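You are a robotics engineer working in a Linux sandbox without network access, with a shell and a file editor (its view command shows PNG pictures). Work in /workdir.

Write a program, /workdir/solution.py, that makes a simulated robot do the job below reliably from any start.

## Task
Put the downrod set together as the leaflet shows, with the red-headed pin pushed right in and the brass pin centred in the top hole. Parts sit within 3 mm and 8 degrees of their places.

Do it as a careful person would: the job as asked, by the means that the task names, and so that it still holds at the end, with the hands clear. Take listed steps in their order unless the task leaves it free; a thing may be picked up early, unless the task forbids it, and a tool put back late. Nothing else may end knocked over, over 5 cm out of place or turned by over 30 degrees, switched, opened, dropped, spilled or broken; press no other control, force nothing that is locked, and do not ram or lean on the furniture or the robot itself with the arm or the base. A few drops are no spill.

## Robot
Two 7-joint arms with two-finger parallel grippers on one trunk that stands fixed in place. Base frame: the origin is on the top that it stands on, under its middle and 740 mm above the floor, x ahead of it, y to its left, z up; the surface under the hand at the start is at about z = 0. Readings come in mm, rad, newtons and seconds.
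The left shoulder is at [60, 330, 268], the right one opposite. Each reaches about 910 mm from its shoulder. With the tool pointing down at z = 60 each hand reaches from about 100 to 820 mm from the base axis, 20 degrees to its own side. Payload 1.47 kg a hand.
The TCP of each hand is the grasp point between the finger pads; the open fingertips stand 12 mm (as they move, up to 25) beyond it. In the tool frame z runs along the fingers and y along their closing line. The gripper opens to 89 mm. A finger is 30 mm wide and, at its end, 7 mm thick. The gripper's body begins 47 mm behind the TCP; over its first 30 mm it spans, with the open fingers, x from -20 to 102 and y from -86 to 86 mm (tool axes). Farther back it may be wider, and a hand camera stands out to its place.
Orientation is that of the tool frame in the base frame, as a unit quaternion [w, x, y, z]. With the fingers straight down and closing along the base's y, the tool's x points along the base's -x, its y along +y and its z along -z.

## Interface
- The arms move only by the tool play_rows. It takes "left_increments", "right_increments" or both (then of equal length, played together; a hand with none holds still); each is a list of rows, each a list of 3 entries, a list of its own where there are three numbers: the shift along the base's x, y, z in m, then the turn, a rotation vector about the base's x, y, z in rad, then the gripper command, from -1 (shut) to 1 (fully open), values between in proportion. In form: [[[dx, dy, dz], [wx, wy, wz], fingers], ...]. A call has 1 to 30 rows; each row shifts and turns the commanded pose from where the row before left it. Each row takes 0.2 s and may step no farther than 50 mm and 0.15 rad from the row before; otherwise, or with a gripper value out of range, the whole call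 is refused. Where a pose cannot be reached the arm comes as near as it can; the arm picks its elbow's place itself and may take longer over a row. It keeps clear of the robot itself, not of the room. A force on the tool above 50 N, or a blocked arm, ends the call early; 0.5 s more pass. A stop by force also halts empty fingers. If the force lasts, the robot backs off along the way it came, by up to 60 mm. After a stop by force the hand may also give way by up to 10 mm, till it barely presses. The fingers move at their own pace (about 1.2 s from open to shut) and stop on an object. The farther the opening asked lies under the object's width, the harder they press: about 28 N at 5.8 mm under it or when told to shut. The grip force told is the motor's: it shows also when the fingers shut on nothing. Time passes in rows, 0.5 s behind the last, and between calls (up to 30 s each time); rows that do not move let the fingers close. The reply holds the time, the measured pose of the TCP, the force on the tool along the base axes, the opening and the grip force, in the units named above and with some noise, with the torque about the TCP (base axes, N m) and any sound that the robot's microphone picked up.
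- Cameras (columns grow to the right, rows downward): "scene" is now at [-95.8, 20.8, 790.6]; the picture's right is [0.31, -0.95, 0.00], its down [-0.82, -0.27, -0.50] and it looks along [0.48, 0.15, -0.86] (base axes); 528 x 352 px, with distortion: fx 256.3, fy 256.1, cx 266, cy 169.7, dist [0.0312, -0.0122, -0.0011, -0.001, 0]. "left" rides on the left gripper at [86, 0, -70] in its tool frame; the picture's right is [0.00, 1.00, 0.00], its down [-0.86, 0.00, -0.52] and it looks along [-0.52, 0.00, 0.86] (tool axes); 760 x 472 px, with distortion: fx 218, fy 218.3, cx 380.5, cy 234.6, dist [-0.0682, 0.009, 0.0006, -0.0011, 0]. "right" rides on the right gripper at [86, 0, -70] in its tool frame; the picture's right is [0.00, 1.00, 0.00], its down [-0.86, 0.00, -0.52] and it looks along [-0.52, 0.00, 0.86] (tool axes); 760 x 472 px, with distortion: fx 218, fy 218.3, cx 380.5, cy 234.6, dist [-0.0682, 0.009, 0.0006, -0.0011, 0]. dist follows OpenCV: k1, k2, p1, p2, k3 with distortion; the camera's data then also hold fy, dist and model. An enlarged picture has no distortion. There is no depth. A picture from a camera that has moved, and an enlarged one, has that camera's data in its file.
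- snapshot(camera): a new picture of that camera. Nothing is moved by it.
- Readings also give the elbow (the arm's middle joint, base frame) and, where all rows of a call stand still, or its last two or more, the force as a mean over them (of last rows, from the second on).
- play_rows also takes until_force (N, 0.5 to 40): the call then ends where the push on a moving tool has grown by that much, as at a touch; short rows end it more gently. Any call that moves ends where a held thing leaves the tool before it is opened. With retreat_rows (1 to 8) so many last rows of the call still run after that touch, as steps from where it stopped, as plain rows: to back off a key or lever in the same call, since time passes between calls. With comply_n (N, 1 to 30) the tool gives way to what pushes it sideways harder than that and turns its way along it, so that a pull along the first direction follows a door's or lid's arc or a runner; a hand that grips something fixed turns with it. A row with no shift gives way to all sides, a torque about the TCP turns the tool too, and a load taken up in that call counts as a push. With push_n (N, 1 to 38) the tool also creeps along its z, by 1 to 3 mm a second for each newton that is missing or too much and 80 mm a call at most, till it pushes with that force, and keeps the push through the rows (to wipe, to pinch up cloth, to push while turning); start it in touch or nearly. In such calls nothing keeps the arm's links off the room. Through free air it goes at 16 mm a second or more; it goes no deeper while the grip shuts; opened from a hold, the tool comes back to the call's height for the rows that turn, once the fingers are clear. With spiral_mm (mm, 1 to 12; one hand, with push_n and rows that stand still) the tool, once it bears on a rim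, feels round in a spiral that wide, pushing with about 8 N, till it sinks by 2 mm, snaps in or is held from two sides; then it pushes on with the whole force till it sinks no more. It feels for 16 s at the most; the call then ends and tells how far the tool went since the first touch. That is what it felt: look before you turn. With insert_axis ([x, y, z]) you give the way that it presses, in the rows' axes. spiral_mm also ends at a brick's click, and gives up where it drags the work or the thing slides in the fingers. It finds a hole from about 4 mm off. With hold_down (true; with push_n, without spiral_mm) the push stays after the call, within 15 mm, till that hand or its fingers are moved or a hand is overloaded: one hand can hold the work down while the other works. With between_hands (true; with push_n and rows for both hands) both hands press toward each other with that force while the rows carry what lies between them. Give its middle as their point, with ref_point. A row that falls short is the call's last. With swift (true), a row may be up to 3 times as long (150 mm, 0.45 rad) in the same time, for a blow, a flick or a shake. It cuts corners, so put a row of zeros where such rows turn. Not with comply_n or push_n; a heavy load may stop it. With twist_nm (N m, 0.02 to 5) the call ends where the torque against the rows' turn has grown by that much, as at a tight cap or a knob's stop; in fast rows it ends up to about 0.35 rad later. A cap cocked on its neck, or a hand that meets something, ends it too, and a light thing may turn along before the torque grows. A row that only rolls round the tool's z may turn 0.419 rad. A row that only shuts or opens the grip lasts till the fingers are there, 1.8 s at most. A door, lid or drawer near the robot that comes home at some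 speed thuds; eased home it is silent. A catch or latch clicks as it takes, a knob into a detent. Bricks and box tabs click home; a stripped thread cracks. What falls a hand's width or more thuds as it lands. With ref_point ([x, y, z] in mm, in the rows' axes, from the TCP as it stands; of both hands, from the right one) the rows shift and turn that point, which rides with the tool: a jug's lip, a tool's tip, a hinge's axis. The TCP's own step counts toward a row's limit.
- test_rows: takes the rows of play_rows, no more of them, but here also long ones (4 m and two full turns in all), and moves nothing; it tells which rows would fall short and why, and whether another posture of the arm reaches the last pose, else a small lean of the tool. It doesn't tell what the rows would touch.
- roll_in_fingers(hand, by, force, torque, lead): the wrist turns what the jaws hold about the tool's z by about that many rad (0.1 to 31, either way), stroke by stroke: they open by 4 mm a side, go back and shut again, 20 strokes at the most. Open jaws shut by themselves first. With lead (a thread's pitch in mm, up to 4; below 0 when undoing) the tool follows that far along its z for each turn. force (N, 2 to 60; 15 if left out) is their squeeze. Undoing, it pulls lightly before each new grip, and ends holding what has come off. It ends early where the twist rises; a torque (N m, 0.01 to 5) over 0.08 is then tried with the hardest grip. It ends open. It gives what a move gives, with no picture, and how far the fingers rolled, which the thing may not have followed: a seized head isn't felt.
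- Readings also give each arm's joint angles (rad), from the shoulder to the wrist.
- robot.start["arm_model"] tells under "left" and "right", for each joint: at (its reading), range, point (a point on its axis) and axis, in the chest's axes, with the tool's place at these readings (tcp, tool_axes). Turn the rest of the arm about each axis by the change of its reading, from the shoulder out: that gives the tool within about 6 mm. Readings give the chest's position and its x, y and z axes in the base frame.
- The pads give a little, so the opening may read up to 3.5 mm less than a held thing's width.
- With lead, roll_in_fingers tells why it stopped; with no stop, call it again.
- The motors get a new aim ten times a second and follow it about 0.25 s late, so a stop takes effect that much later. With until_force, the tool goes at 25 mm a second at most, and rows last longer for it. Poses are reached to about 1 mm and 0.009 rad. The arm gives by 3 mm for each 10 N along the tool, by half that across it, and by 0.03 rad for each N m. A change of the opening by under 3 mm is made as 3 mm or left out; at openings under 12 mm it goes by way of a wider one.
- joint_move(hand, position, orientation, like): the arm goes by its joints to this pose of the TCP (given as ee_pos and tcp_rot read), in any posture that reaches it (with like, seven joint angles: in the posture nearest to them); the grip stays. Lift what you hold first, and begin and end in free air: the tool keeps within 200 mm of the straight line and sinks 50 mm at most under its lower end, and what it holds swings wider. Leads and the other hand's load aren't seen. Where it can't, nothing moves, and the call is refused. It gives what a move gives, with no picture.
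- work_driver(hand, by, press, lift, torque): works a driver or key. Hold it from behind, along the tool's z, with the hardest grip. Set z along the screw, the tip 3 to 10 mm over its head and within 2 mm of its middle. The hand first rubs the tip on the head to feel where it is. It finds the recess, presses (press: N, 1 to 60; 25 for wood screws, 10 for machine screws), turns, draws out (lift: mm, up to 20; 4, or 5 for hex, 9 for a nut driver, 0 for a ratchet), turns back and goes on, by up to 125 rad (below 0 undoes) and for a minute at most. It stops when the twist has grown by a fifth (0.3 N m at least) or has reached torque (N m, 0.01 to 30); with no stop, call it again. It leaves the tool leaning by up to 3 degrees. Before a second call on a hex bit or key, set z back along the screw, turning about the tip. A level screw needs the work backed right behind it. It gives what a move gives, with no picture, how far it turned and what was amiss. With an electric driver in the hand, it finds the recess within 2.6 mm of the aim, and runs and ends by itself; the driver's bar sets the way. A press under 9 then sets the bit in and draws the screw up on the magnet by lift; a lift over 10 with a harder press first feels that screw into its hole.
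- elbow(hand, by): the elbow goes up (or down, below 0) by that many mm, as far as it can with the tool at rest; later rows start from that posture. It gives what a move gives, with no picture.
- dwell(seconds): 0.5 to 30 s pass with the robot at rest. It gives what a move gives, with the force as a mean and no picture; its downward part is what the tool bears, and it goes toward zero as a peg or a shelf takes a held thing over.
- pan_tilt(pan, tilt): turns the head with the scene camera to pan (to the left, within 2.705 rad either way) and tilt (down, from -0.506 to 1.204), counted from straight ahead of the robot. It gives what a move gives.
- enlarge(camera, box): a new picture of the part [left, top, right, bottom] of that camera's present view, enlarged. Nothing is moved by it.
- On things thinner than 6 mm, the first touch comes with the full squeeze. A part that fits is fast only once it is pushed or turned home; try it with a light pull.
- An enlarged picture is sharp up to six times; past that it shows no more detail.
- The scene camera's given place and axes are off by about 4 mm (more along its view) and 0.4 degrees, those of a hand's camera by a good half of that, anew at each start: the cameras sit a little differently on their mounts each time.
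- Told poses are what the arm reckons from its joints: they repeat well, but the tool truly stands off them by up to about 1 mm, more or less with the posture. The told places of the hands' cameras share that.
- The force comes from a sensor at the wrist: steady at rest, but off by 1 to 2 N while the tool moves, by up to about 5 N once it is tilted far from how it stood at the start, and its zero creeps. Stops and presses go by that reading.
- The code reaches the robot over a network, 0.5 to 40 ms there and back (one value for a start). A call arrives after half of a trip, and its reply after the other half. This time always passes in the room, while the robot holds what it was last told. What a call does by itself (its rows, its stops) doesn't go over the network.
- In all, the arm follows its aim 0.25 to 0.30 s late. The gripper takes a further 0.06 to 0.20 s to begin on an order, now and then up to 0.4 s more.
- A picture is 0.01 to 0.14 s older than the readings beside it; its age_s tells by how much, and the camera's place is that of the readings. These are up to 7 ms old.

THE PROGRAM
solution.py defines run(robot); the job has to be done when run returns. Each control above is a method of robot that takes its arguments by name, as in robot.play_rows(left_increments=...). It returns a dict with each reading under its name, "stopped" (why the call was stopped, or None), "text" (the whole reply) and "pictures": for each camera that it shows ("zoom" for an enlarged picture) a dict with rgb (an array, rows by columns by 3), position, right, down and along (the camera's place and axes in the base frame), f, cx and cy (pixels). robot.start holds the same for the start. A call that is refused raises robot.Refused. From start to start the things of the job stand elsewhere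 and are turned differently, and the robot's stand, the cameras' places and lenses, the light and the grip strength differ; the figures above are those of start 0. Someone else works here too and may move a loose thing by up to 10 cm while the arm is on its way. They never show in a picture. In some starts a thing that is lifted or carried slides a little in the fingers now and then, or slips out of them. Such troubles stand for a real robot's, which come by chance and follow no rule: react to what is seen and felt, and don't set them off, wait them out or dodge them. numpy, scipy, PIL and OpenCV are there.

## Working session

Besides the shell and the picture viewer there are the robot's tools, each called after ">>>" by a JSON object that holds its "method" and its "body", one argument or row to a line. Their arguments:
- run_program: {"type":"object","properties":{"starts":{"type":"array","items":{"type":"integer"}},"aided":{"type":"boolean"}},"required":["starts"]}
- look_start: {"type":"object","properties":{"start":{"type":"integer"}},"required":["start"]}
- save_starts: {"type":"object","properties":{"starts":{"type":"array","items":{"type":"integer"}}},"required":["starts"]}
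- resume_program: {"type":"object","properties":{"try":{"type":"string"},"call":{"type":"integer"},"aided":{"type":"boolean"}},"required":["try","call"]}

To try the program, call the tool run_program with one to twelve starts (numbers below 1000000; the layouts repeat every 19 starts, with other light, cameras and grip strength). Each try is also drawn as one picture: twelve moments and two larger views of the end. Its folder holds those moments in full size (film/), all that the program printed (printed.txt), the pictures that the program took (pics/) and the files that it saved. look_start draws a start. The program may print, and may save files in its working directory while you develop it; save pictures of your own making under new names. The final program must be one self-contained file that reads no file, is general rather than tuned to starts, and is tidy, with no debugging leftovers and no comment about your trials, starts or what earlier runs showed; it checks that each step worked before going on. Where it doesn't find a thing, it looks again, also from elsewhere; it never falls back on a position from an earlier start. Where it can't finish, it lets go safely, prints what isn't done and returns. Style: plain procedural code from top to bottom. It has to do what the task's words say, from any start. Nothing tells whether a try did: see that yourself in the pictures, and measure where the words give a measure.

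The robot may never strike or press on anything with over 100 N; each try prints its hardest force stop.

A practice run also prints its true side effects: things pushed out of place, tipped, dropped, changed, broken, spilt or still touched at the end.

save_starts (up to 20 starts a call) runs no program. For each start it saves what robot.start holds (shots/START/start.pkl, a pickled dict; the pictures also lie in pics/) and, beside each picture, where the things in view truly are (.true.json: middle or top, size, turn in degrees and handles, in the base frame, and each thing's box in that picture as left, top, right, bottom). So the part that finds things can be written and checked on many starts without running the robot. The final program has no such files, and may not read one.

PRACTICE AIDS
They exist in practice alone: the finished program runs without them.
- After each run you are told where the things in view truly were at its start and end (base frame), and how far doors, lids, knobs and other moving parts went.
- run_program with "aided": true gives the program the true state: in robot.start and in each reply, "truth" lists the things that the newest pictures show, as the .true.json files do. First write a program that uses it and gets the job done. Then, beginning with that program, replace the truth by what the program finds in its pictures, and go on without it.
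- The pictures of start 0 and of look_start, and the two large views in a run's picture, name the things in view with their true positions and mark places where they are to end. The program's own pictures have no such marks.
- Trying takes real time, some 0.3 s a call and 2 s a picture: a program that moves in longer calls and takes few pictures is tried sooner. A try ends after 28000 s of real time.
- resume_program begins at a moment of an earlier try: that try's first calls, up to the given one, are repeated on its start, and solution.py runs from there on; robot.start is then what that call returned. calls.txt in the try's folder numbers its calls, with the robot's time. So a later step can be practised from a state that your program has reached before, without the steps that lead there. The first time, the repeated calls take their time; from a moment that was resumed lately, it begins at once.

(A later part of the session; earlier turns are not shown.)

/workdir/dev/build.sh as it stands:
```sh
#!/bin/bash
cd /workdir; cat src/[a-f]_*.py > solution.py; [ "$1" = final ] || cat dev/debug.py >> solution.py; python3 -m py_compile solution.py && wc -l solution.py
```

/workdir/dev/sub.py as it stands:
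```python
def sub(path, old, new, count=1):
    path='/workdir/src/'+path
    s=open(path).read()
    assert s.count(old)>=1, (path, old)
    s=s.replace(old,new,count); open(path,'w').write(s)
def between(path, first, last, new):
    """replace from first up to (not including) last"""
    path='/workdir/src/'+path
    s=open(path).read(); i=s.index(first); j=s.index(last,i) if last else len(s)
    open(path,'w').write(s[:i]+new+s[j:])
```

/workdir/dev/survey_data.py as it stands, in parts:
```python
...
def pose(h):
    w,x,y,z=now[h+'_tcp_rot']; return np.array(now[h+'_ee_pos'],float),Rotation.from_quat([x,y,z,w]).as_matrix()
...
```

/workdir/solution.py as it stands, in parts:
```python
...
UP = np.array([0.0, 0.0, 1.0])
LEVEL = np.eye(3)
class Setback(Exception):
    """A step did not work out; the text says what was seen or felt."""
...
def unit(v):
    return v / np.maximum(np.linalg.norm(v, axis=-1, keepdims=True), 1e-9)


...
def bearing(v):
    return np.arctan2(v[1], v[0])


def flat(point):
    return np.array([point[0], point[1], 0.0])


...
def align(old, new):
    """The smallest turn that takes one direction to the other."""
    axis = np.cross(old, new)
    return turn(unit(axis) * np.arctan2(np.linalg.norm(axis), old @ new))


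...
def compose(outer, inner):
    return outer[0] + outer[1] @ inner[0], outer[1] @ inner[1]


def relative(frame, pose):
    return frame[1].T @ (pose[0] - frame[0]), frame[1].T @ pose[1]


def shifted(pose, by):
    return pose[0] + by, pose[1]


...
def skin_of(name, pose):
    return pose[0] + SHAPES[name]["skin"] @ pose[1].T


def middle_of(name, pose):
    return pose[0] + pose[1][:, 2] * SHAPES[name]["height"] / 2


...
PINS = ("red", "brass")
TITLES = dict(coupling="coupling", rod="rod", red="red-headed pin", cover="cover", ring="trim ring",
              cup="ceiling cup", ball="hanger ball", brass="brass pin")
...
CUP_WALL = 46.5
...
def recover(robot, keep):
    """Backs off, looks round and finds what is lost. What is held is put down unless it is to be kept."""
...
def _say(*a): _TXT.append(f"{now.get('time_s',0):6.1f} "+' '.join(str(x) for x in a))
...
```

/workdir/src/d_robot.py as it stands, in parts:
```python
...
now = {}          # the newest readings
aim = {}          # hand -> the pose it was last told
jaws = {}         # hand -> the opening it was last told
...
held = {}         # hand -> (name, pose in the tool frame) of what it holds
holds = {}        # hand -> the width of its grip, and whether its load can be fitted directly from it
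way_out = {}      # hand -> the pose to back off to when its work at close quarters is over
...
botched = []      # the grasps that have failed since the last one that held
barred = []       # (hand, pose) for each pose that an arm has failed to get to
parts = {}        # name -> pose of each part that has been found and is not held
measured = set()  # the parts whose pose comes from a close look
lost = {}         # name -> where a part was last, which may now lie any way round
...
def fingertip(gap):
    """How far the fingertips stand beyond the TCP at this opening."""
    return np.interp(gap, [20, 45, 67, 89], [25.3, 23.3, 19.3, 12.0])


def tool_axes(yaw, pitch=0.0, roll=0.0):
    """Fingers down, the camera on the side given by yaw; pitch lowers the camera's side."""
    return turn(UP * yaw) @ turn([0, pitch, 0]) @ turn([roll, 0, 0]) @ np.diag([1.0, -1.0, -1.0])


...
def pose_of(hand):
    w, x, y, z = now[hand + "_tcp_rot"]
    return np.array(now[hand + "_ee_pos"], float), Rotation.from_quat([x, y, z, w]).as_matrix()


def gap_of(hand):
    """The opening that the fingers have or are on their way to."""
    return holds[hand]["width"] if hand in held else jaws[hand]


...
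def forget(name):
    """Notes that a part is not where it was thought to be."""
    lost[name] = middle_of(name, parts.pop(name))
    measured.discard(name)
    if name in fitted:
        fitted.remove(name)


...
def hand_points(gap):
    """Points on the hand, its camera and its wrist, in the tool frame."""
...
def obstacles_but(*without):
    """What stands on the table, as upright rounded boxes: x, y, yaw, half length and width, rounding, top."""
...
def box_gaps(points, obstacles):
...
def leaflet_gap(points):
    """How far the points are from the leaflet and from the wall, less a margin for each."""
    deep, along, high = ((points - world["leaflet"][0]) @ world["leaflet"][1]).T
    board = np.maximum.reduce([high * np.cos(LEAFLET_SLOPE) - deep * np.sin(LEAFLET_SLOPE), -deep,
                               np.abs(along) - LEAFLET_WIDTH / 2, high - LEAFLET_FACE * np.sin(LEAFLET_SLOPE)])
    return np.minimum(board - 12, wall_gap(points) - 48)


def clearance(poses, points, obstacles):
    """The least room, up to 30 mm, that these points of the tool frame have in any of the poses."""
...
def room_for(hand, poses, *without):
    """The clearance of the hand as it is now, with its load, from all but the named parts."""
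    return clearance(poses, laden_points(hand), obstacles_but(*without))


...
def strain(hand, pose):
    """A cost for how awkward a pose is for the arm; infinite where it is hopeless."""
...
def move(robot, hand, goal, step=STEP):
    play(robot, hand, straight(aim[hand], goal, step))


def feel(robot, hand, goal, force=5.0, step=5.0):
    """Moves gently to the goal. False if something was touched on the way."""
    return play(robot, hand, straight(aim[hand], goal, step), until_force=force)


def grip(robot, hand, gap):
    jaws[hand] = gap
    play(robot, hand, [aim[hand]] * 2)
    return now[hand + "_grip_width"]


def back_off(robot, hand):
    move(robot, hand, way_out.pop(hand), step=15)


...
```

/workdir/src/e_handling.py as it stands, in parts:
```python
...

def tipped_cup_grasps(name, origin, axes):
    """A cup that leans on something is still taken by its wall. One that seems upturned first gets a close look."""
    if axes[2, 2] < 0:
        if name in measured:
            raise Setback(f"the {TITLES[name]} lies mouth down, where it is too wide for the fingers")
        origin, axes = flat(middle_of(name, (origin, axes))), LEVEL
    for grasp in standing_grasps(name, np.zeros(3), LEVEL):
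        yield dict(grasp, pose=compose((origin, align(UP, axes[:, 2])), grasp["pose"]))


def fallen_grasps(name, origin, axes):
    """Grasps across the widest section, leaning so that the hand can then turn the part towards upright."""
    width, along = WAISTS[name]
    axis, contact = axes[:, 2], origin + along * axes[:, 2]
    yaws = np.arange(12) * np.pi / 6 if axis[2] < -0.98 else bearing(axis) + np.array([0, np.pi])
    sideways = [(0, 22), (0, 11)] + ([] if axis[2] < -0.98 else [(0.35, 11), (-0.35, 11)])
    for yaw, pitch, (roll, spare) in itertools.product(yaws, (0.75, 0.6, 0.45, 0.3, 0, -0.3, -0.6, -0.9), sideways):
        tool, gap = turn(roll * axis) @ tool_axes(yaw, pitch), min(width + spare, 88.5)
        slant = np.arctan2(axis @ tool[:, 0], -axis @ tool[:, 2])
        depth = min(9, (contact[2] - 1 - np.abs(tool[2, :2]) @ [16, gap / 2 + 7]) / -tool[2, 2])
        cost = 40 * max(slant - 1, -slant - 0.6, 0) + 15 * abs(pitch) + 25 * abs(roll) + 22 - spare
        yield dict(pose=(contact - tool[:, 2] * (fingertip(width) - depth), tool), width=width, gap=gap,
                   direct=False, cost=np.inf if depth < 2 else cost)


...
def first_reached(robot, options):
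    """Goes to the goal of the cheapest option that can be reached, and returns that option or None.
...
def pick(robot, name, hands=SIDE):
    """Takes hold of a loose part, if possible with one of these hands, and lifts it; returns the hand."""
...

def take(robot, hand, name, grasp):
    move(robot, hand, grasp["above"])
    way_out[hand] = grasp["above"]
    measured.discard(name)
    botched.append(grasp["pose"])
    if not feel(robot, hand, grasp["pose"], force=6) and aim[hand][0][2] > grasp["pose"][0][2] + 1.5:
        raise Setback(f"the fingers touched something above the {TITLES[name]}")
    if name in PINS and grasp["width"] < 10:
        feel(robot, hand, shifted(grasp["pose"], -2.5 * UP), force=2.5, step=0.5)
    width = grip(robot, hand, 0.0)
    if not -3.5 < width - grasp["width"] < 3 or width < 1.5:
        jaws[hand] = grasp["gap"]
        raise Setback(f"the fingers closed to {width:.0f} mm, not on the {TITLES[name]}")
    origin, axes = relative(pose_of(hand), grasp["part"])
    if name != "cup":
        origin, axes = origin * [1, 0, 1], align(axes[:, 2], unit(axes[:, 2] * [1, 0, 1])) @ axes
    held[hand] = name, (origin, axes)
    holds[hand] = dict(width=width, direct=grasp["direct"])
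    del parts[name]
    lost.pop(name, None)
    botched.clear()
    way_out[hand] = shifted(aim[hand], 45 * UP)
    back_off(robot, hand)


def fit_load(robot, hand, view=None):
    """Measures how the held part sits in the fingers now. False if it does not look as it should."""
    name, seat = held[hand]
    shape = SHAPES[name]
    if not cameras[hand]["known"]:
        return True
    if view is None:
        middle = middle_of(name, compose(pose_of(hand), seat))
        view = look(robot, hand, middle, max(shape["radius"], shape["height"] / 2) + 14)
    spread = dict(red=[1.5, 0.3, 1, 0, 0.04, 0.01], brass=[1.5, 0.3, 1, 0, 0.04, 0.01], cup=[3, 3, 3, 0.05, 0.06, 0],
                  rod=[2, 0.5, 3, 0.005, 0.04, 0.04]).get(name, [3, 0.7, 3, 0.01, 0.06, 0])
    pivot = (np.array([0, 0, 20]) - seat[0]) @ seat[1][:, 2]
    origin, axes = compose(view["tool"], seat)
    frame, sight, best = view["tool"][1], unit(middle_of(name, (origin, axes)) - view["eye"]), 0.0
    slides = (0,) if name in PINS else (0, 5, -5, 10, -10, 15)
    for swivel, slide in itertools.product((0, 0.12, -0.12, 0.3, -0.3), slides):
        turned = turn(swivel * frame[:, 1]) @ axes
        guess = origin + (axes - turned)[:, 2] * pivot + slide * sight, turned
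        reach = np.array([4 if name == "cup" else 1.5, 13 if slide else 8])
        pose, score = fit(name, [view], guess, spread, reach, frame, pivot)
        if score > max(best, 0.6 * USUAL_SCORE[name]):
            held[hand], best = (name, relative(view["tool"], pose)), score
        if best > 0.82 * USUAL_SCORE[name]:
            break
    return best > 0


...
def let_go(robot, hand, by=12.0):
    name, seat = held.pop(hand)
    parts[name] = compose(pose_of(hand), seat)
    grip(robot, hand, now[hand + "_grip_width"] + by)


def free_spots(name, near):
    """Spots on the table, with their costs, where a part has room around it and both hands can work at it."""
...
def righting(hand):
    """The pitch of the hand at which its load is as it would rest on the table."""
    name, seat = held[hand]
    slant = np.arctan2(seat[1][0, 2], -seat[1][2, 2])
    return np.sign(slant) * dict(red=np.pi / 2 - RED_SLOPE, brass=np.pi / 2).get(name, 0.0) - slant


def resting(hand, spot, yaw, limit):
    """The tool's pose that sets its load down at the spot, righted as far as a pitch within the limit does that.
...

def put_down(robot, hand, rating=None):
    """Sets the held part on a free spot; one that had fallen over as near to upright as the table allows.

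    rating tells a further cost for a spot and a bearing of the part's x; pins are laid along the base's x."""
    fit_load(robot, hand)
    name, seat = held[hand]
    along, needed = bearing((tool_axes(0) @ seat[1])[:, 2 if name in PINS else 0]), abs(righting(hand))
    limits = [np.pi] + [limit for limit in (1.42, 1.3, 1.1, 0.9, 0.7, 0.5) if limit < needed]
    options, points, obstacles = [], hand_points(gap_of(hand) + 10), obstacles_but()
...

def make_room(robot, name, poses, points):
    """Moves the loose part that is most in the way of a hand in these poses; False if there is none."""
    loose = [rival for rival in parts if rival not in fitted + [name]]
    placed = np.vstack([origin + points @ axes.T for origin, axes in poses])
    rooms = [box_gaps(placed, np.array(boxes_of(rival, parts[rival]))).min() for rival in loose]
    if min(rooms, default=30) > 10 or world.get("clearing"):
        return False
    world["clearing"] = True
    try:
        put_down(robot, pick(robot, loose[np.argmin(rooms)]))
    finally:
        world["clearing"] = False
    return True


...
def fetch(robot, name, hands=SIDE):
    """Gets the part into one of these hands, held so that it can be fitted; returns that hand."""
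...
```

View /workdir/pics/inside.png

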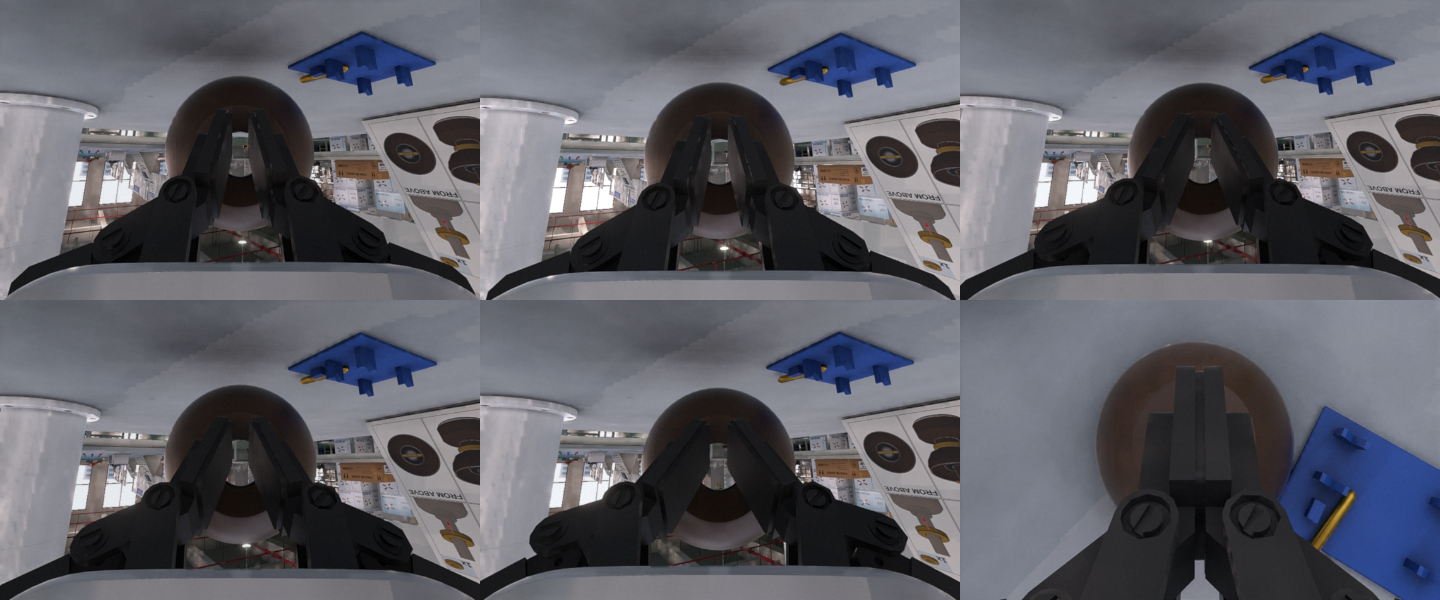

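```bash
cd /workdir && PYTHONPATH=dev:$PYTHONPATH python3 - <<'EOF'
from sub import *
between('e_handling.py','def tipped_cup_grasps','def fallen_grasps','''def tipped_cup_grasps(name, origin, axes):
    """A cup that leans on something is still taken by its wall.

    Mouth down it is too wide and too smooth, so the corners of the shut fingers go into its hole to spread there."""
    if axes[2, 2] > 0:
        for grasp in standing_grasps(name, np.zeros(3), LEVEL):
            yield dict(grasp, pose=compose((origin, align(UP, axes[:, 2])), grasp["pose"]))
        return
    for yaw, side in itertools.product(np.radians(np.arange(0, 360, 15)), (1, -1)):
        tool = align(-UP, axes[:, 2]) @ tool_axes(yaw, side * np.pi / 4)
        yield dict(pose=(origin + 7.5 * axes[:, 2] - tool @ [15 * side, 0, fingertip(0)], tool), width=25, gap=0.0,
                   direct=False, cost=40 * (1 + tool[2, 2]))


''')
between('e_handling.py','def take(','def fit_load','''def take(robot, hand, name, grasp):
    inside = grasp["gap"] < grasp["width"]
    move(robot, hand, grasp["above"])
    way_out[hand] = grasp["above"]
    measured.discard(name)
    botched.append(grasp["pose"])
    if not feel(robot, hand, grasp["pose"], force=6) and aim[hand][0][2] > grasp["pose"][0][2] + 1.5:
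        raise Setback(f"the fingers touched something above the {TITLES[name]}")
    if inside or (name in PINS and grasp["width"] < 10):
        feel(robot, hand, shifted(grasp["pose"], -2.5 * UP), force=2.5, step=0.5)
    width = grip(robot, hand, grasp["width"] if inside else 0.0)
    if not -3.5 < width - grasp["width"] < 3 or width < 1.5:
        jaws[hand] = grasp["gap"]
        raise Setback(f"the fingers closed to {width:.0f} mm, not on the {TITLES[name]}")
    origin, axes = relative(pose_of(hand), grasp["part"])
    if name != "cup":
        origin, axes = origin * [1, 0, 1], align(axes[:, 2], unit(axes[:, 2] * [1, 0, 1])) @ axes
    held[hand] = name, (origin, axes)
    holds[hand] = dict(width=width, direct=grasp["direct"], inside=inside)
    del parts[name]
    lost.pop(name, None)
    way_out[hand] = shifted(aim[hand], 45 * UP)
    back_off(robot, hand)
    if inside and not fit_load(robot, hand):
        way_out[hand] = aim[hand]
        feel(robot, hand, grasp["pose"], force=3)
        let_go(robot, hand)
        raise Setback(f"the {TITLES[name]} did not come up with the fingers")
    botched.clear()


''')
sub('e_handling.py','''    grip(robot, hand, now[hand + "_grip_width"] + by)
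''','''    grip(robot, hand, 0.0 if holds[hand]["inside"] else now[hand + "_grip_width"] + by)
''')
between('e_handling.py','def put_down','def make_room','''def drawn_back(pose):
    return shifted(pose, -80 * pose[1][:, 2])


def put_down(robot, hand, rating=None):
    """Sets the held part on a free spot; one that had fallen over as near to upright as the table allows.

    A cup held in its hole is laid on its side, and rolls upright as the fingers are drawn back.
    rating tells a further cost for a spot and a bearing of the part's x; pins are laid along the base's x."""
    fit_load(robot, hand)
    (name, seat), inside = held[hand], holds[hand]["inside"]
    along, needed = bearing((tool_axes(0) @ seat[1])[:, 2 if name in PINS else 0]), abs(righting(hand))
    limits = [0.9, 0.7] if inside else [np.pi] + [limit for limit in (1.42, 1.3, 1.1, 0.9, 0.7, 0.5) if limit < needed]
    options, points, obstacles = [], hand_points(gap_of(hand) + 10), obstacles_but()
    for (spot, cramped), angle in itertools.product(free_spots(name, aim[hand][0]), np.arange(12) * np.pi / 12):
        rated = 0.6 * cramped + (rating(spot, angle) if rating else 0)
        for way, limit in itertools.product((angle, angle + np.pi), limits):
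            goal, sink = resting(hand, spot, way - along, limit)
            poses = [goal, drawn_back(goal)] if inside else [goal]
            askew, tilt = dict(brass=abs(np.sin(way)), red=abs(way - np.pi)).get(name, 0), max(needed - limit, 0)
            falls_back = tilt > 2.1
            cost = (rated + max(strain(hand, pose) for pose in poses) + 25 * askew + sink
                    + dict(rod=300, ball=25).get(name, 70) * tilt + 150 * falls_back)
            if cost < np.inf and sink < 14 and clearance(poses, points, obstacles) > 6:
                options.append(dict(cost=cost, hand=hand, goal=shifted(goal, 55 * UP), then=poses,
                                    plan=(spot, way - along, limit), tilt=tilt))
    option = first_reached(robot, options)
    if option is None:
        raise Setback(f"there is no place to put the {TITLES[name]}")
    fit_load(robot, hand)
    goal, sink = resting(hand, *option["plan"])
    way_out[hand] = shifted(goal, 60 * UP)
    move(robot, hand, shifted(goal, 50 * UP))
    if not feel(robot, hand, goal, force=4) and aim[hand][0][2] > goal[0][2] + 5:
        barred.append((hand, goal))
        raise Setback(f"the {TITLES[name]} met something above the table")
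    let_go(robot, hand, 10)
    if inside:
        way_out[hand] = drawn_back(aim[hand])
    back_off(robot, hand)
    if option["tilt"] > 0 or sink > 3.5:
        forget(name)


''')
sub('d_robot.py','''# hand -> the width of its grip, and whether its load can be fitted directly from it''','''# hand -> the width of its grip, whether its load can be fitted directly, whether it holds inside''')
EOF
cat > dev/exp_upset.py <<'EOF'

_RNG=np.random.default_rng(); _ROUNDS=3
def _upset(robot):
    """practice only: turn the cup over on purpose"""
    global standing_grasps
    keep=standing_grasps
    def steep(name,origin,axes):
        if name!='cup': yield from keep(name,origin,axes); return
        for yaw,side in itertools.product(np.radians(np.arange(0,360,15)),(CUP_WALL,-CUP_WALL)):
            tool=tool_axes(yaw,0.75); contact=origin+UP*(33+16*np.sin(0.75))
            yield dict(pose=(contact-tool@[0,side,fingertip(5)],tool),width=5.5,gap=24.5,cost=0,direct=True)
    standing_grasps=steep
    try: hand=pick(robot,'cup')
    finally: standing_grasps=keep
    seat=held[hand][1]; options=[]
    for _ in range(400):
        spot=np.array([_RNG.uniform(150,480),_RNG.uniform(-330,330),0]); axes=tool_axes(_RNG.uniform(0,6.28),-1.38)
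        skin=skin_of('cup',seat)@axes.T; h=max(-skin[:,2].min()+4,12-(hand_points(30)@axes[2]).min())
        goal=(flat(spot-axes@middle_of('cup',seat))+h*UP,axes)
        others=obstacles_but(); others=others[others[:,6]>20]
        if box_gaps(spot[None],others).min()>85 and leaflet_gap(spot[None])[0]>90 and strain(hand,goal)<40 and room_for(hand,[goal])>3:
            options.append(dict(cost=_RNG.uniform(),hand=hand,goal=shifted(goal,70*UP),then=[goal]))
    o=first_reached(robot,options)
    if o is None: raise Setback('staging: no place')
    feel(robot,hand,o['then'][0]); way_out[hand]=shifted(aim[hand],-40*aim[hand][1][:,2]+50*UP); let_go(robot,hand,30); back_off(robot,hand); forget('cup')
_step3=do_step; _left=[_ROUNDS]
_take3=take; _notes=[]
def take(robot,hand,name,grasp):
    if name=='cup': _notes.append(f"{'IN' if grasp['gap']==0 else 'wall'}@{middle_of(name,parts[name]).round()}z{parts[name][1][2,2]:.2f}")
    _take3(robot,hand,name,grasp)
def do_step(robot,name):
    while name=='cup' and _left[0]>0 and name not in fitted:
        _left[0]-=1
        try:
            for h in list(held): put_down(robot,h)
            _say('== UPSET'); _upset(robot)
        except Setback as e:
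            print('staging setback',e); recover(robot,False); continue
        _notes.clear(); t=now['time_s']; ok=False; _say('== RIGHT IT')
        for k in range(6):
            try:
                if k: recover(robot,keep=k%3!=2)
                hand=fetch(robot,'cup'); ok=True; break
            except Setback as e: _notes.append(f'[{e}]'); _say('!! SETBACK',e)
        print(' '.join(_notes),ok,f"{now['time_s']-t:.0f}s")
    _step3(robot,name)
EOF
dev/build.sh && cat dev/exp_upset.py >> solution.py; awk 'length>120' src/*.py
```

```text
2214 solution.py
```

>>> {"method": "run_program", "body": {
  "starts": [0,1,2,6]
}}

```text
start 0: the program ran to its end; ended at 665 s after 443 calls; force stops 0; side effects: none; picture: runs/057_start0/film.png
truly, at the start (base frame, mm): motor coupling middle [408.0, 221.0, 18.0], turned -171.0 degrees; short downrod middle [370.0, 405.0, 73.0], turned -60.0 degrees; red-headed pin middle [428.0, 70.0, 5.0], turned -121.0 degrees; coupling cover middle [204.0, 430.0, 23.0], turned 135.0 degrees; trim ring middle [300.0, 315.0, 6.0], turned 62.0 degrees; ceiling cup middle [410.0, -83.0, 23.0], turned -43.0 degrees; hanger ball middle [190.0, 142.0, 15.0], turned -90.0 degrees; brass pin middle [302.0, 55.0, 6.0], turned -131.0 degrees; downrod leaflet middle [613.0, 196.0, 133.0], turned -93.0 degrees
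truly, at the end (base frame, mm): motor coupling middle [224.0, -132.0, 18.0], turned 105.0 degrees; short downrod middle [224.0, -131.0, 78.0], turned -75.0 degrees; red-headed pin middle [222.0, -127.0, 22.0], turned 105.0 degrees; coupling cover middle [224.0, -132.0, 29.0], turned 30.0 degrees; trim ring middle [224.0, -132.0, 58.0], turned 2.0 degrees; ceiling cup middle [223.0, -131.0, 86.0], turned 177.0 degrees; hanger ball middle [224.0, -132.0, 81.0], turned -161.0 degrees; brass pin middle [224.0, -131.0, 133.0], turned -75.0 degrees
staging setback the ceiling cup slipped out of the fingers
wall@[267. 120.  23.]z1.00 True 35s
wall@[426. 332.  23.]z1.00 True 26s
The downrod set is together.

start 1: the program ran to its end; ended at 842 s after 554 calls; force stops 0; side effects: none; picture: runs/057_start1/film.png
truly, at the start (base frame, mm): motor coupling middle [355.0, 108.0, 18.0], turned -136.0 degrees; short downrod middle [320.0, 505.0, 73.0], turned -60.0 degrees; red-headed pin middle [175.0, 247.0, 5.0], turned -153.0 degrees; coupling cover middle [381.0, 234.0, 23.0], turned 45.0 degrees; trim ring middle [244.0, 554.0, 6.0], turned 120.0 degrees; ceiling cup middle [204.0, 15.0, 23.0], turned 81.0 degrees; hanger ball middle [280.0, 339.0, 15.0], turned -45.0 degrees; brass pin middle [301.0, 245.0, 3.0], turned 98.0 degrees; downrod leaflet middle [570.0, 238.0, 133.0], turned -91.0 degrees
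truly, at the end (base frame, mm): motor coupling middle [230.0, -167.0, 18.0], turned -75.0 degrees; short downrod middle [230.0, -167.0, 78.0], turned 105.0 degrees; red-headed pin middle [229.0, -162.0, 22.0], turned 104.0 degrees; coupling cover middle [230.0, -167.0, 29.0], turned 1.0 degrees; trim ring middle [231.0, -167.0, 58.0], turned 138.0 degrees; ceiling cup middle [230.0, -167.0, 86.0], turned 154.0 degrees; hanger ball middle [231.0, -167.0, 81.0], turned -6.0 degrees; brass pin middle [230.0, -167.0, 133.0], turned 105.0 degrees; downrod leaflet middle [570.0, 238.0, 133.0], turned -91.0 degrees
rod: the rod slipped out of the fingers
rod: the rod slipped out of the fingers
trim ring: the trim ring slipped out of the fingers
trim ring: the trim ring slipped out of the fingers
wall@[269. 169.  37.]z0.92 True 38s
staging setback the ceiling cup slipped out of the fingers
wall@[419. 239.  23.]z1.00 True 27s
hanger ball: the hanger ball slipped out of the fingers
The downrod set is together.

start 2: the program ran to its end; ended at 676 s after 457 calls; force stops 0; side effects: none; picture: runs/057_start2/film.png
truly, at the start (base frame, mm): motor coupling middle [119.0, 84.0, 18.0], turned 83.0 degrees; short downrod middle [370.0, 455.0, 73.0], turned -60.0 degrees; red-headed pin middle [322.0, 177.0, 5.0], turned 22.0 degrees; coupling cover middle [418.0, 196.0, 23.0], turned -84.0 degrees; trim ring middle [359.0, 362.0, 6.0], turned -142.0 degrees; ceiling cup middle [356.0, -32.0, 23.0], turned 43.0 degrees; hanger ball middle [246.0, 332.0, 15.0], turned -148.0 degrees; brass pin middle [263.0, 257.0, 3.0], turned 166.0 degrees; downrod leaflet middle [616.0, 171.0, 133.0], turned -88.0 degrees
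truly, at the end (base frame, mm): motor coupling middle [221.0, -150.0, 18.0], turned 105.0 degrees; short downrod middle [221.0, -150.0, 78.0], turned -76.0 degrees; red-headed pin middle [220.0, -145.0, 22.0], turned 105.0 degrees; coupling cover middle [221.0, -150.0, 29.0], turned -164.0 degrees; trim ring middle [221.0, -151.0, 58.0], turned 109.0 degrees; ceiling cup middle [222.0, -150.0, 86.0], turned 6.0 degrees; hanger ball middle [221.0, -151.0, 81.0], turned 123.0 degrees; brass pin middle [222.0, -150.0, 133.0], turned 104.0 degrees
wall@[99. 49. 23.]z1.00 True 32s
wall@[425. 348.  23.]z1.00 True 26s
wall@[90. 97. 23.]z1.00 True 35s
The downrod set is together.

start 6: the program ran to its end; ended at 739 s after 498 calls; force stops 0; side effects: none; picture: runs/057_start6/film.png
truly, at the start (base frame, mm): motor coupling middle [439.0, -144.0, 18.0], turned 145.0 degrees; short downrod middle [223.0, 18.0, 73.0], turned -15.0 degrees; red-headed pin middle [322.0, -409.0, 5.0], turned 17.0 degrees; coupling cover middle [184.0, -272.0, 23.0], turned -127.0 degrees; trim ring middle [320.0, -35.0, 6.0], turned -58.0 degrees; ceiling cup middle [525.0, -385.0, 23.0], turned 124.0 degrees; hanger ball middle [557.0, -522.0, 15.0], turned 147.0 degrees; brass pin middle [310.0, -244.0, 3.0], turned 155.0 degrees; downrod leaflet middle [491.0, 63.0, 133.0], turned -46.0 degrees
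truly, at the end (base frame, mm): motor coupling middle [178.0, -121.0, 18.0], turned 179.0 degrees; short downrod middle [178.0, -121.0, 78.0], turned -1.0 degrees; red-headed pin middle [183.0, -120.0, 22.0], turned 0.0 degrees; coupling cover middle [178.0, -121.0, 29.0], turned -49.0 degrees; trim ring middle [178.0, -121.0, 58.0], turned 41.0 degrees; ceiling cup middle [178.0, -120.0, 86.0], turned -172.0 degrees; hanger ball middle [178.0, -121.0, 81.0], turned -48.0 degrees; brass pin middle [177.0, -121.0, 133.0], turned -1.0 degrees; downrod leaflet middle [491.0, 63.0, 133.0], turned -46.0 degrees
wall@[ 270. -277.   23.]z1.00 True 33s
wall@[ 199. -327.   23.]z1.00 True 26s
wall@[ 274. -196.   23.]z1.00 True 33s
The downrod set is together.
```

```bash
cd /workdir && python3 - <<'EOF'
s=open('dev/exp_upset.py').read()
s=s.replace("tool=tool_axes(yaw,0.75); contact=origin+UP*(33+16*np.sin(0.75))","tool=tool_axes(yaw,-1.1); contact=origin+UP*33")
s=s.replace("tool@[0,side,fingertip(5)]","tool@[-15,side,fingertip(5)]").replace("tool_axes(_RNG.uniform(0,6.28),-1.38)","tool_axes(_RNG.uniform(0,6.28),1.55)")
s=s.replace("range(400)","range(1500)")
open('dev/exp_upset.py','w').write(s)
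EOF
dev/build.sh && cat dev/exp_upset.py >> solution.py
```

```text
2214 solution.py
```

>>> {"method": "run_program", "body": {
  "starts": [2,6]
}}

```text
start 2: the program ran to its end; ended at 772 s after 495 calls; force stops 0; side effects: none; picture: runs/058_start2/film.png
truly, at the start (base frame, mm): motor coupling middle [119.0, 84.0, 18.0], turned 83.0 degrees; short downrod middle [370.0, 455.0, 73.0], turned -60.0 degrees; red-headed pin middle [322.0, 177.0, 5.0], turned 22.0 degrees; coupling cover middle [418.0, 196.0, 23.0], turned -84.0 degrees; trim ring middle [359.0, 362.0, 6.0], turned -142.0 degrees; ceiling cup middle [356.0, -32.0, 23.0], turned 43.0 degrees; hanger ball middle [246.0, 332.0, 15.0], turned -148.0 degrees; brass pin middle [263.0, 257.0, 3.0], turned 166.0 degrees; downrod leaflet middle [616.0, 171.0, 133.0], turned -88.0 degrees
truly, at the end (base frame, mm): motor coupling middle [221.0, -154.0, 18.0], turned 105.0 degrees; short downrod middle [221.0, -154.0, 78.0], turned -75.0 degrees; red-headed pin middle [219.0, -149.0, 22.0], turned 106.0 degrees; coupling cover middle [221.0, -154.0, 29.0], turned -164.0 degrees; trim ring middle [221.0, -153.0, 58.0], turned 111.0 degrees; ceiling cup middle [222.0, -153.0, 86.0], turned 140.0 degrees; hanger ball middle [221.0, -154.0, 81.0], turned 122.0 degrees; brass pin middle [221.0, -154.0, 133.0], turned 105.0 degrees
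wall@[216. -56.  23.]z1.00 True 27s
wall@[279.  20.  23.]z1.00 True 27s
IN@[  24. -175.   27.]z-1.00 wall@[346. -49.  23.]z1.00 True 113s
The downrod set is together.

start 6: the program ran to its end; ended at 1628 s after 1048 calls; force stops 0; side effects: dr canopy on the floor; picture: runs/058_start6/film.png
truly, at the start (base frame, mm): motor coupling middle [439.0, -144.0, 18.0], turned 145.0 degrees; short downrod middle [223.0, 18.0, 73.0], turned -15.0 degrees; red-headed pin middle [322.0, -409.0, 5.0], turned 17.0 degrees; coupling cover middle [184.0, -272.0, 23.0], turned -127.0 degrees; trim ring middle [320.0, -35.0, 6.0], turned -58.0 degrees; ceiling cup middle [525.0, -385.0, 23.0], turned 124.0 degrees; hanger ball middle [557.0, -522.0, 15.0], turned 147.0 degrees; brass pin middle [310.0, -244.0, 3.0], turned 155.0 degrees; downrod leaflet middle [491.0, 63.0, 133.0], turned -46.0 degrees
truly, at the end (base frame, mm): motor coupling middle [179.0, -120.0, 18.0], turned 179.0 degrees; short downrod middle [179.0, -120.0, 78.0], turned 0.0 degrees; red-headed pin middle [184.0, -120.0, 22.0], turned 0.0 degrees; coupling cover middle [179.0, -120.0, 29.0], turned -50.0 degrees; trim ring middle [179.0, -120.0, 58.0], turned 44.0 degrees; ceiling cup middle [138.0, -647.0, -717.0], turned 28.0 degrees; hanger ball middle [557.0, -522.0, 15.0], turned 147.0 degrees; brass pin middle [310.0, -244.0, 3.0], turned 155.0 degrees; downrod leaflet middle [491.0, 63.0, 133.0], turned -46.0 degrees
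rod: the rod's holes are -3 degrees off, or it is not down
[cannot find the ceiling cup] [cannot find the ceiling cup] [cannot find the ceiling cup] [cannot find the ceiling cup] [cannot find the ceiling cup] [cannot find the ceiling cup] False 682s
staging setback cannot find the ceiling cup
ceiling cup: cannot find the ceiling cup
ceiling cup: cannot find the ceiling cup
ceiling cup: cannot find the ceiling cup
Not done: ceiling cup, hanger ball, brass pin
```

```bash
cd /workdir && grep -n "RIGHT IT" -A75 runs/058_start2/log.txt | tail -76 | grep -v "  fit " | cut -c1-190 | head -50; python3 - <<'EOF'
s=open('dev/exp_upset.py').read()
s=s.replace("tool=tool_axes(yaw,-1.1); contact=origin+UP*33","tool=tool_axes(yaw,0.85); contact=origin+UP*31")
s=s.replace("tool@[-15,side,fingertip(5)]","tool@[15,side,fingertip(5)]").replace("tool_axes(_RNG.uniform(0,6.28),1.55)","tool_axes(_RNG.uniform(0,6.28),-1.42)")
s=s.replace("h=max(-skin[:,2].min()+4,12-","h=max(-skin[:,2].min()+1,6-")
s=s.replace("room_for(hand,[goal])>3","room_for(hand,[goal,drawn_back(goal)])>3 and strain(hand,drawn_back(goal))<60")
s=s.replace("then=[goal]))","then=[goal,drawn_back(goal)]))")
s=s.replace("way_out[hand]=shifted(aim[hand],-40*aim[hand][1][:,2]+50*UP); let_go(robot,hand,30); back_off(robot,hand); forget('cup')","let_go(robot,hand,14); move(robot,hand,drawn_back(aim[hand]),8); move(robot,hand,shifted(aim[hand],60*UP)); forget('cup')")
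s=s.replace("for k in range(6):","for k in range(4):")
open('dev/exp_upset.py','w').write(s)
EOF
dev/build.sh && cat dev/exp_upset.py >> solution.py
```

```text
314: 500.3 == RIGHT IT
315- 504.1 l search<pick 14 [179.6 -22.3 259.5] yaw 0 lean 0 F [0.3, -0.3, -0.1] w 34.7 q [ 1.5 -0.4 -0.2  2.3 -0.1  1.2  1.3]  
316- 504.1   attitude cup find_fallen<scan # [74] 0.84 mid [  30.63 -172.4    27.34] axis [-0.07 -0.05 -1.  ]
317- 504.1   attitude cup find_fallen<scan # [74] 0.52 mid [ 102.6  -283.32   34.94] axis [-0.5  -0.55  0.67]
318- 504.1   attitude cup find_fallen<scan # [74] 0.58 mid [ 75.28 271.14  34.03] axis [0.01 0.76 0.65]
319- 504.1   scan # 74 {'brass': [264.0, 258.0]} (array([291.37,  75.11]), 0)
320- 504.1   no way left [179.76 -21.78 260.  ] yaw 86 strain inf room 30.0 from room 30.0
321- 517.1 l search<pick 32 [179.4 -21.6 259.6] yaw 143 lean 0 F [0.7, -0.2, 0.0] w 34.7 q [ 2.1 -0.5 -0.7  2.3 -0.3  1.3 -2.2]  
322- 518.4   elbow [ 1.6 -0.4 -0.3  2.3 -0.1  1.2 -2.4] [-0.15  0.23 -0.48]
323- 518.4   attitude cup find_fallen<scan # [75] 0.82 mid [  27.44 -171.96   26.86] axis [-0.04 -0.07 -1.  ]
324- 518.4   attitude cup find_fallen<scan # [75] 0.55 mid [  76.84 -271.31   33.7 ] axis [-0.2  -0.73  0.66]
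325- 518.4   scan # 75 {'brass': [263.0, 258.0], 'cup': [27.0, -172.0]} (array([289.78,  75.56]), 0)
326- 533.9 l park<approach 51 [371.2 547.9 339.4] yaw 150 lean 0 F [0.3, -0.6, 0.0] w 20.0 q [-0.1 -0.4 -0.4  2.1 -0.2  1.4  2.2]  
327- 542.6 r approach<close_in 32 [  84.7 -192.3  214.6] yaw 60 lean 49 F [-0.5, -0.4, -0.2] w 0.0 q [ 0.9 -0.4  0.3  2.5  0.1  1.8  0. ]  
328- 542.6   scan # 76 {} (array([289.78,  75.56]), 0)
329- 542.6   attitude cup measure<close_in # [77] 0.63 mid [  26.05 -173.73   26.94] axis [-0.07 -0.05 -1.  ]
330- 547.7 r approach<close_in 4 [  32.7 -165.2  115.5] yaw 61 lean 49 F [-0.4, -0.3, 0.1] w 0.0 q [ 1.  -0.1  0.4  2.6  0.3  1.5  0.1]  
331- 548.5   attitude cup measure<close_in # [77, 78] 0.59 mid [  24.01 -175.22   23.63] axis [-0.07 -0.04 -1.  ]
332- 548.5   take cup {'cost': 13.9, 'room': 17.0, 'direct': 0.0}
333- 551.8 r move<take 1 [  30.9 -167.3  115.7] yaw 61 lean 49 F [-0.6, -0.8, -0.2] w 0.0 q [ 1.  -0.1  0.4  2.6  0.3  1.5  0.1]  
334- 554.7 r feel<take 10 [  31.1 -167.    70.6] yaw 61 lean 50 F [-0.3, -0.6, 0.0] w 0.0 q [1.  0.  0.4 2.7 0.3 1.3 0.1]  
335- 556.8 r feel<take 6 [  30.8 -167.3   68.2] yaw 61 lean 49 F [-0.5, -0.6, -0.3] w 0.0 q [1.  0.  0.4 2.7 0.3 1.3 0.1]  
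336- 558.8 r grip<take 2 [  30.8 -167.3   68.3] yaw 61 lean 49 F [-0.7, -0.5, 0.4] w 25.9 q [1.  0.  0.4 2.7 0.3 1.3 0.1]  
337- 560.3 r move<back_off 3 [  30.7 -167.   112.8] yaw 61 lean 49 F [-0.7, -0.5, -1.0] w 25.6 q [ 1.  -0.1  0.4  2.6  0.3  1.5  0.1]  
2214 solution.py
```

>>> {"method": "run_program", "body": {
  "starts": [2,3]
}}

```text
start 2: the program ran to its end; ended at 763 s after 493 calls; force stops 0; side effects: none; picture: runs/059_start2/film.png
truly, at the start (base frame, mm): motor coupling middle [119.0, 84.0, 18.0], turned 83.0 degrees; short downrod middle [370.0, 455.0, 73.0], turned -60.0 degrees; red-headed pin middle [322.0, 177.0, 5.0], turned 22.0 degrees; coupling cover middle [418.0, 196.0, 23.0], turned -84.0 degrees; trim ring middle [359.0, 362.0, 6.0], turned -142.0 degrees; ceiling cup middle [356.0, -32.0, 23.0], turned 43.0 degrees; hanger ball middle [246.0, 332.0, 15.0], turned -148.0 degrees; brass pin middle [263.0, 257.0, 3.0], turned 166.0 degrees; downrod leaflet middle [616.0, 171.0, 133.0], turned -88.0 degrees
truly, at the end (base frame, mm): motor coupling middle [223.0, -152.0, 18.0], turned 106.0 degrees; short downrod middle [223.0, -152.0, 78.0], turned -75.0 degrees; red-headed pin middle [221.0, -147.0, 22.0], turned 106.0 degrees; coupling cover middle [223.0, -153.0, 29.0], turned -135.0 degrees; trim ring middle [223.0, -153.0, 58.0], turned 105.0 degrees; ceiling cup middle [224.0, -152.0, 86.0], turned 14.0 degrees; hanger ball middle [223.0, -153.0, 81.0], turned 152.0 degrees; brass pin middle [223.0, -152.0, 133.0], turned 105.0 degrees
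wall@[323. 165.  23.]z1.00 True 36s
IN@[106. 168.  28.]z-1.00 wall@[407. -21.  23.]z1.00 True 82s
wall@[112. 151.  23.]z1.00 True 36s
The downrod set is together.

start 3: the program ran to its end; ended at 925 s after 578 calls; force stops 0; side effects: dr canopy was dropped, not set down; picture: runs/059_start3/film.png
truly, at the start (base frame, mm): motor coupling middle [227.0, 196.0, 18.0], turned 53.0 degrees; short downrod middle [370.0, 455.0, 73.0], turned -60.0 degrees; red-headed pin middle [106.0, 114.0, 5.0], turned -87.0 degrees; coupling cover middle [291.0, 329.0, 23.0], turned -115.0 degrees; trim ring middle [503.0, 412.0, 6.0], turned 3.0 degrees; ceiling cup middle [409.0, -92.0, 23.0], turned -4.0 degrees; hanger ball middle [418.0, 214.0, 15.0], turned -95.0 degrees; brass pin middle [440.0, 23.0, 3.0], turned 57.0 degrees; downrod leaflet middle [622.0, 146.0, 133.0], turned -91.0 degrees
truly, at the end (base frame, mm): motor coupling middle [219.0, -70.0, 18.0], turned 105.0 degrees; short downrod middle [219.0, -69.0, 78.0], turned -77.0 degrees; coupling cover middle [219.0, -70.0, 29.0], turned 148.0 degrees; trim ring middle [219.0, -70.0, 58.0], turned -24.0 degrees; ceiling cup middle [219.0, -69.0, 86.0], turned 71.0 degrees; hanger ball middle [219.0, -70.0, 81.0], turned -169.0 degrees; brass pin middle [219.0, -70.0, 133.0], turned -77.0 degrees
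rod: the rod slipped out of the fingers
IN@[362.  -7.  27.]z-1.00 wall@[414. -18.  23.]z1.00 True 84s
wall@[ 231. -178.   23.]z1.00 True 58s
IN@[268. -28.  53.]z-0.74 [stopped in row 2 (left hand): the held thing left the tool; the commanded pose is now the measured one] wall@[411.  -7.  23.]z1.00 True 146s
The downrod set is together.
```

```bash
cd /workdir && ls && ls runs | tail -30 && ls runs/059_start3 && cat dev/exp_upset.py && wc -l src/*.py
```

```text
__pycache__
dev
pics
runs
shots
solution.py
src
src_bak_025
src_bak_029
src_bak_031
src_bak_034
src_bak_037
src_bak_040
src_bak_049
src_bak_052
src_flip
src_v1
start0
052_start324
052_start325
052_start326
052_start327
052_start328
052_start330
052_start331
052_start332
052_start333
052_start334
052_start335
053_start336
053_start337
053_start338
053_start339
053_start340
053_start341
053_start342
053_start348
054_start309
055_start309
056_start309
057_start0
057_start1
057_start2
057_start6
058_start2
058_start6
059_start2
059_start3
calls.txt
film
film.png
log.pkl
log.txt
pics
printed.txt
solution.py

_RNG=np.random.default_rng(); _ROUNDS=3
def _upset(robot):
    """practice only: turn the cup over on purpose"""
    global standing_grasps
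    keep=standing_grasps
    def steep(name,origin,axes):
        if name!='cup': yield from keep(name,origin,axes); return
        for yaw,side in itertools.product(np.radians(np.arange(0,360,15)),(CUP_WALL,-CUP_WALL)):
            tool=tool_axes(yaw,0.85); contact=origin+UP*31
            yield dict(pose=(contact-tool@[15,side,fingertip(5)],tool),width=5.5,gap=24.5,cost=0,direct=True)
    standing_grasps=steep
    try: hand=pick(robot,'cup')
    finally: standing_grasps=keep
    seat=held[hand][1]; options=[]
    for _ in range(1500):
        spot=np.array([_RNG.uniform(150,480),_RNG.uniform(-330,330),0]); axes=tool_axes(_RNG.uniform(0,6.28),-1.42)
        skin=skin_of('cup',seat)@axes.T; h=max(-skin[:,2].min()+1,6-(hand_points(30)@axes[2]).min())
        goal=(flat(spot-axes@middle_of('cup',seat))+h*UP,axes)
        others=obstacles_but(); others=others[others[:,6]>20]
        if box_gaps(spot[None],others).min()>85 and leaflet_gap(spot[None])[0]>90 and strain(hand,goal)<40 and room_for(hand,[goal,drawn_back(goal)])>3 and strain(hand,drawn_back(goal))<60:
            options.append(dict(cost=_RNG.uniform(),hand=hand,goal=shifted(goal,70*UP),then=[goal,drawn_back(goal)]))
    o=first_reached(robot,options)
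    if o is None: raise Setback('staging: no place')
    feel(robot,hand,o['then'][0]); let_go(robot,hand,14); move(robot,hand,drawn_back(aim[hand]),8); move(robot,hand,shifted(aim[hand],60*UP)); forget('cup')
_step3=do_step; _left=[_ROUNDS]
_take3=take; _notes=[]
def take(robot,hand,name,grasp):
    if name=='cup': _notes.append(f"{'IN' if grasp['gap']==0 else 'wall'}@{middle_of(name,parts[name]).round()}z{parts[name][1][2,2]:.2f}")
    _take3(robot,hand,name,grasp)
def do_step(robot,name):
    while name=='cup' and _left[0]>0 and name not in fitted:
        _left[0]-=1
        try:
            for h in list(held): put_down(robot,h)
            _say('== UPSET'); _upset(robot)
        except Setback as e:
            print('staging setback',e); recover(robot,False); continue
        _notes.clear(); t=now['time_s']; ok=False; _say('== RIGHT IT')
        for k in range(4):
            try:
                if k: recover(robot,keep=k%3!=2)
                hand=fetch(robot,'cup'); ok=True; break
            except Setback as e: _notes.append(f'[{e}]'); _say('!! SETBACK',e)
        print(' '.join(_notes),ok,f"{now['time_s']-t:.0f}s")
    _step3(robot,name)
    94 src/a_head.py
   144 src/b_parts.py
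   399 src/c_vision.py
   478 src/d_robot.py
   552 src/e_handling.py
   461 src/f_steps.py
  2128 total
```

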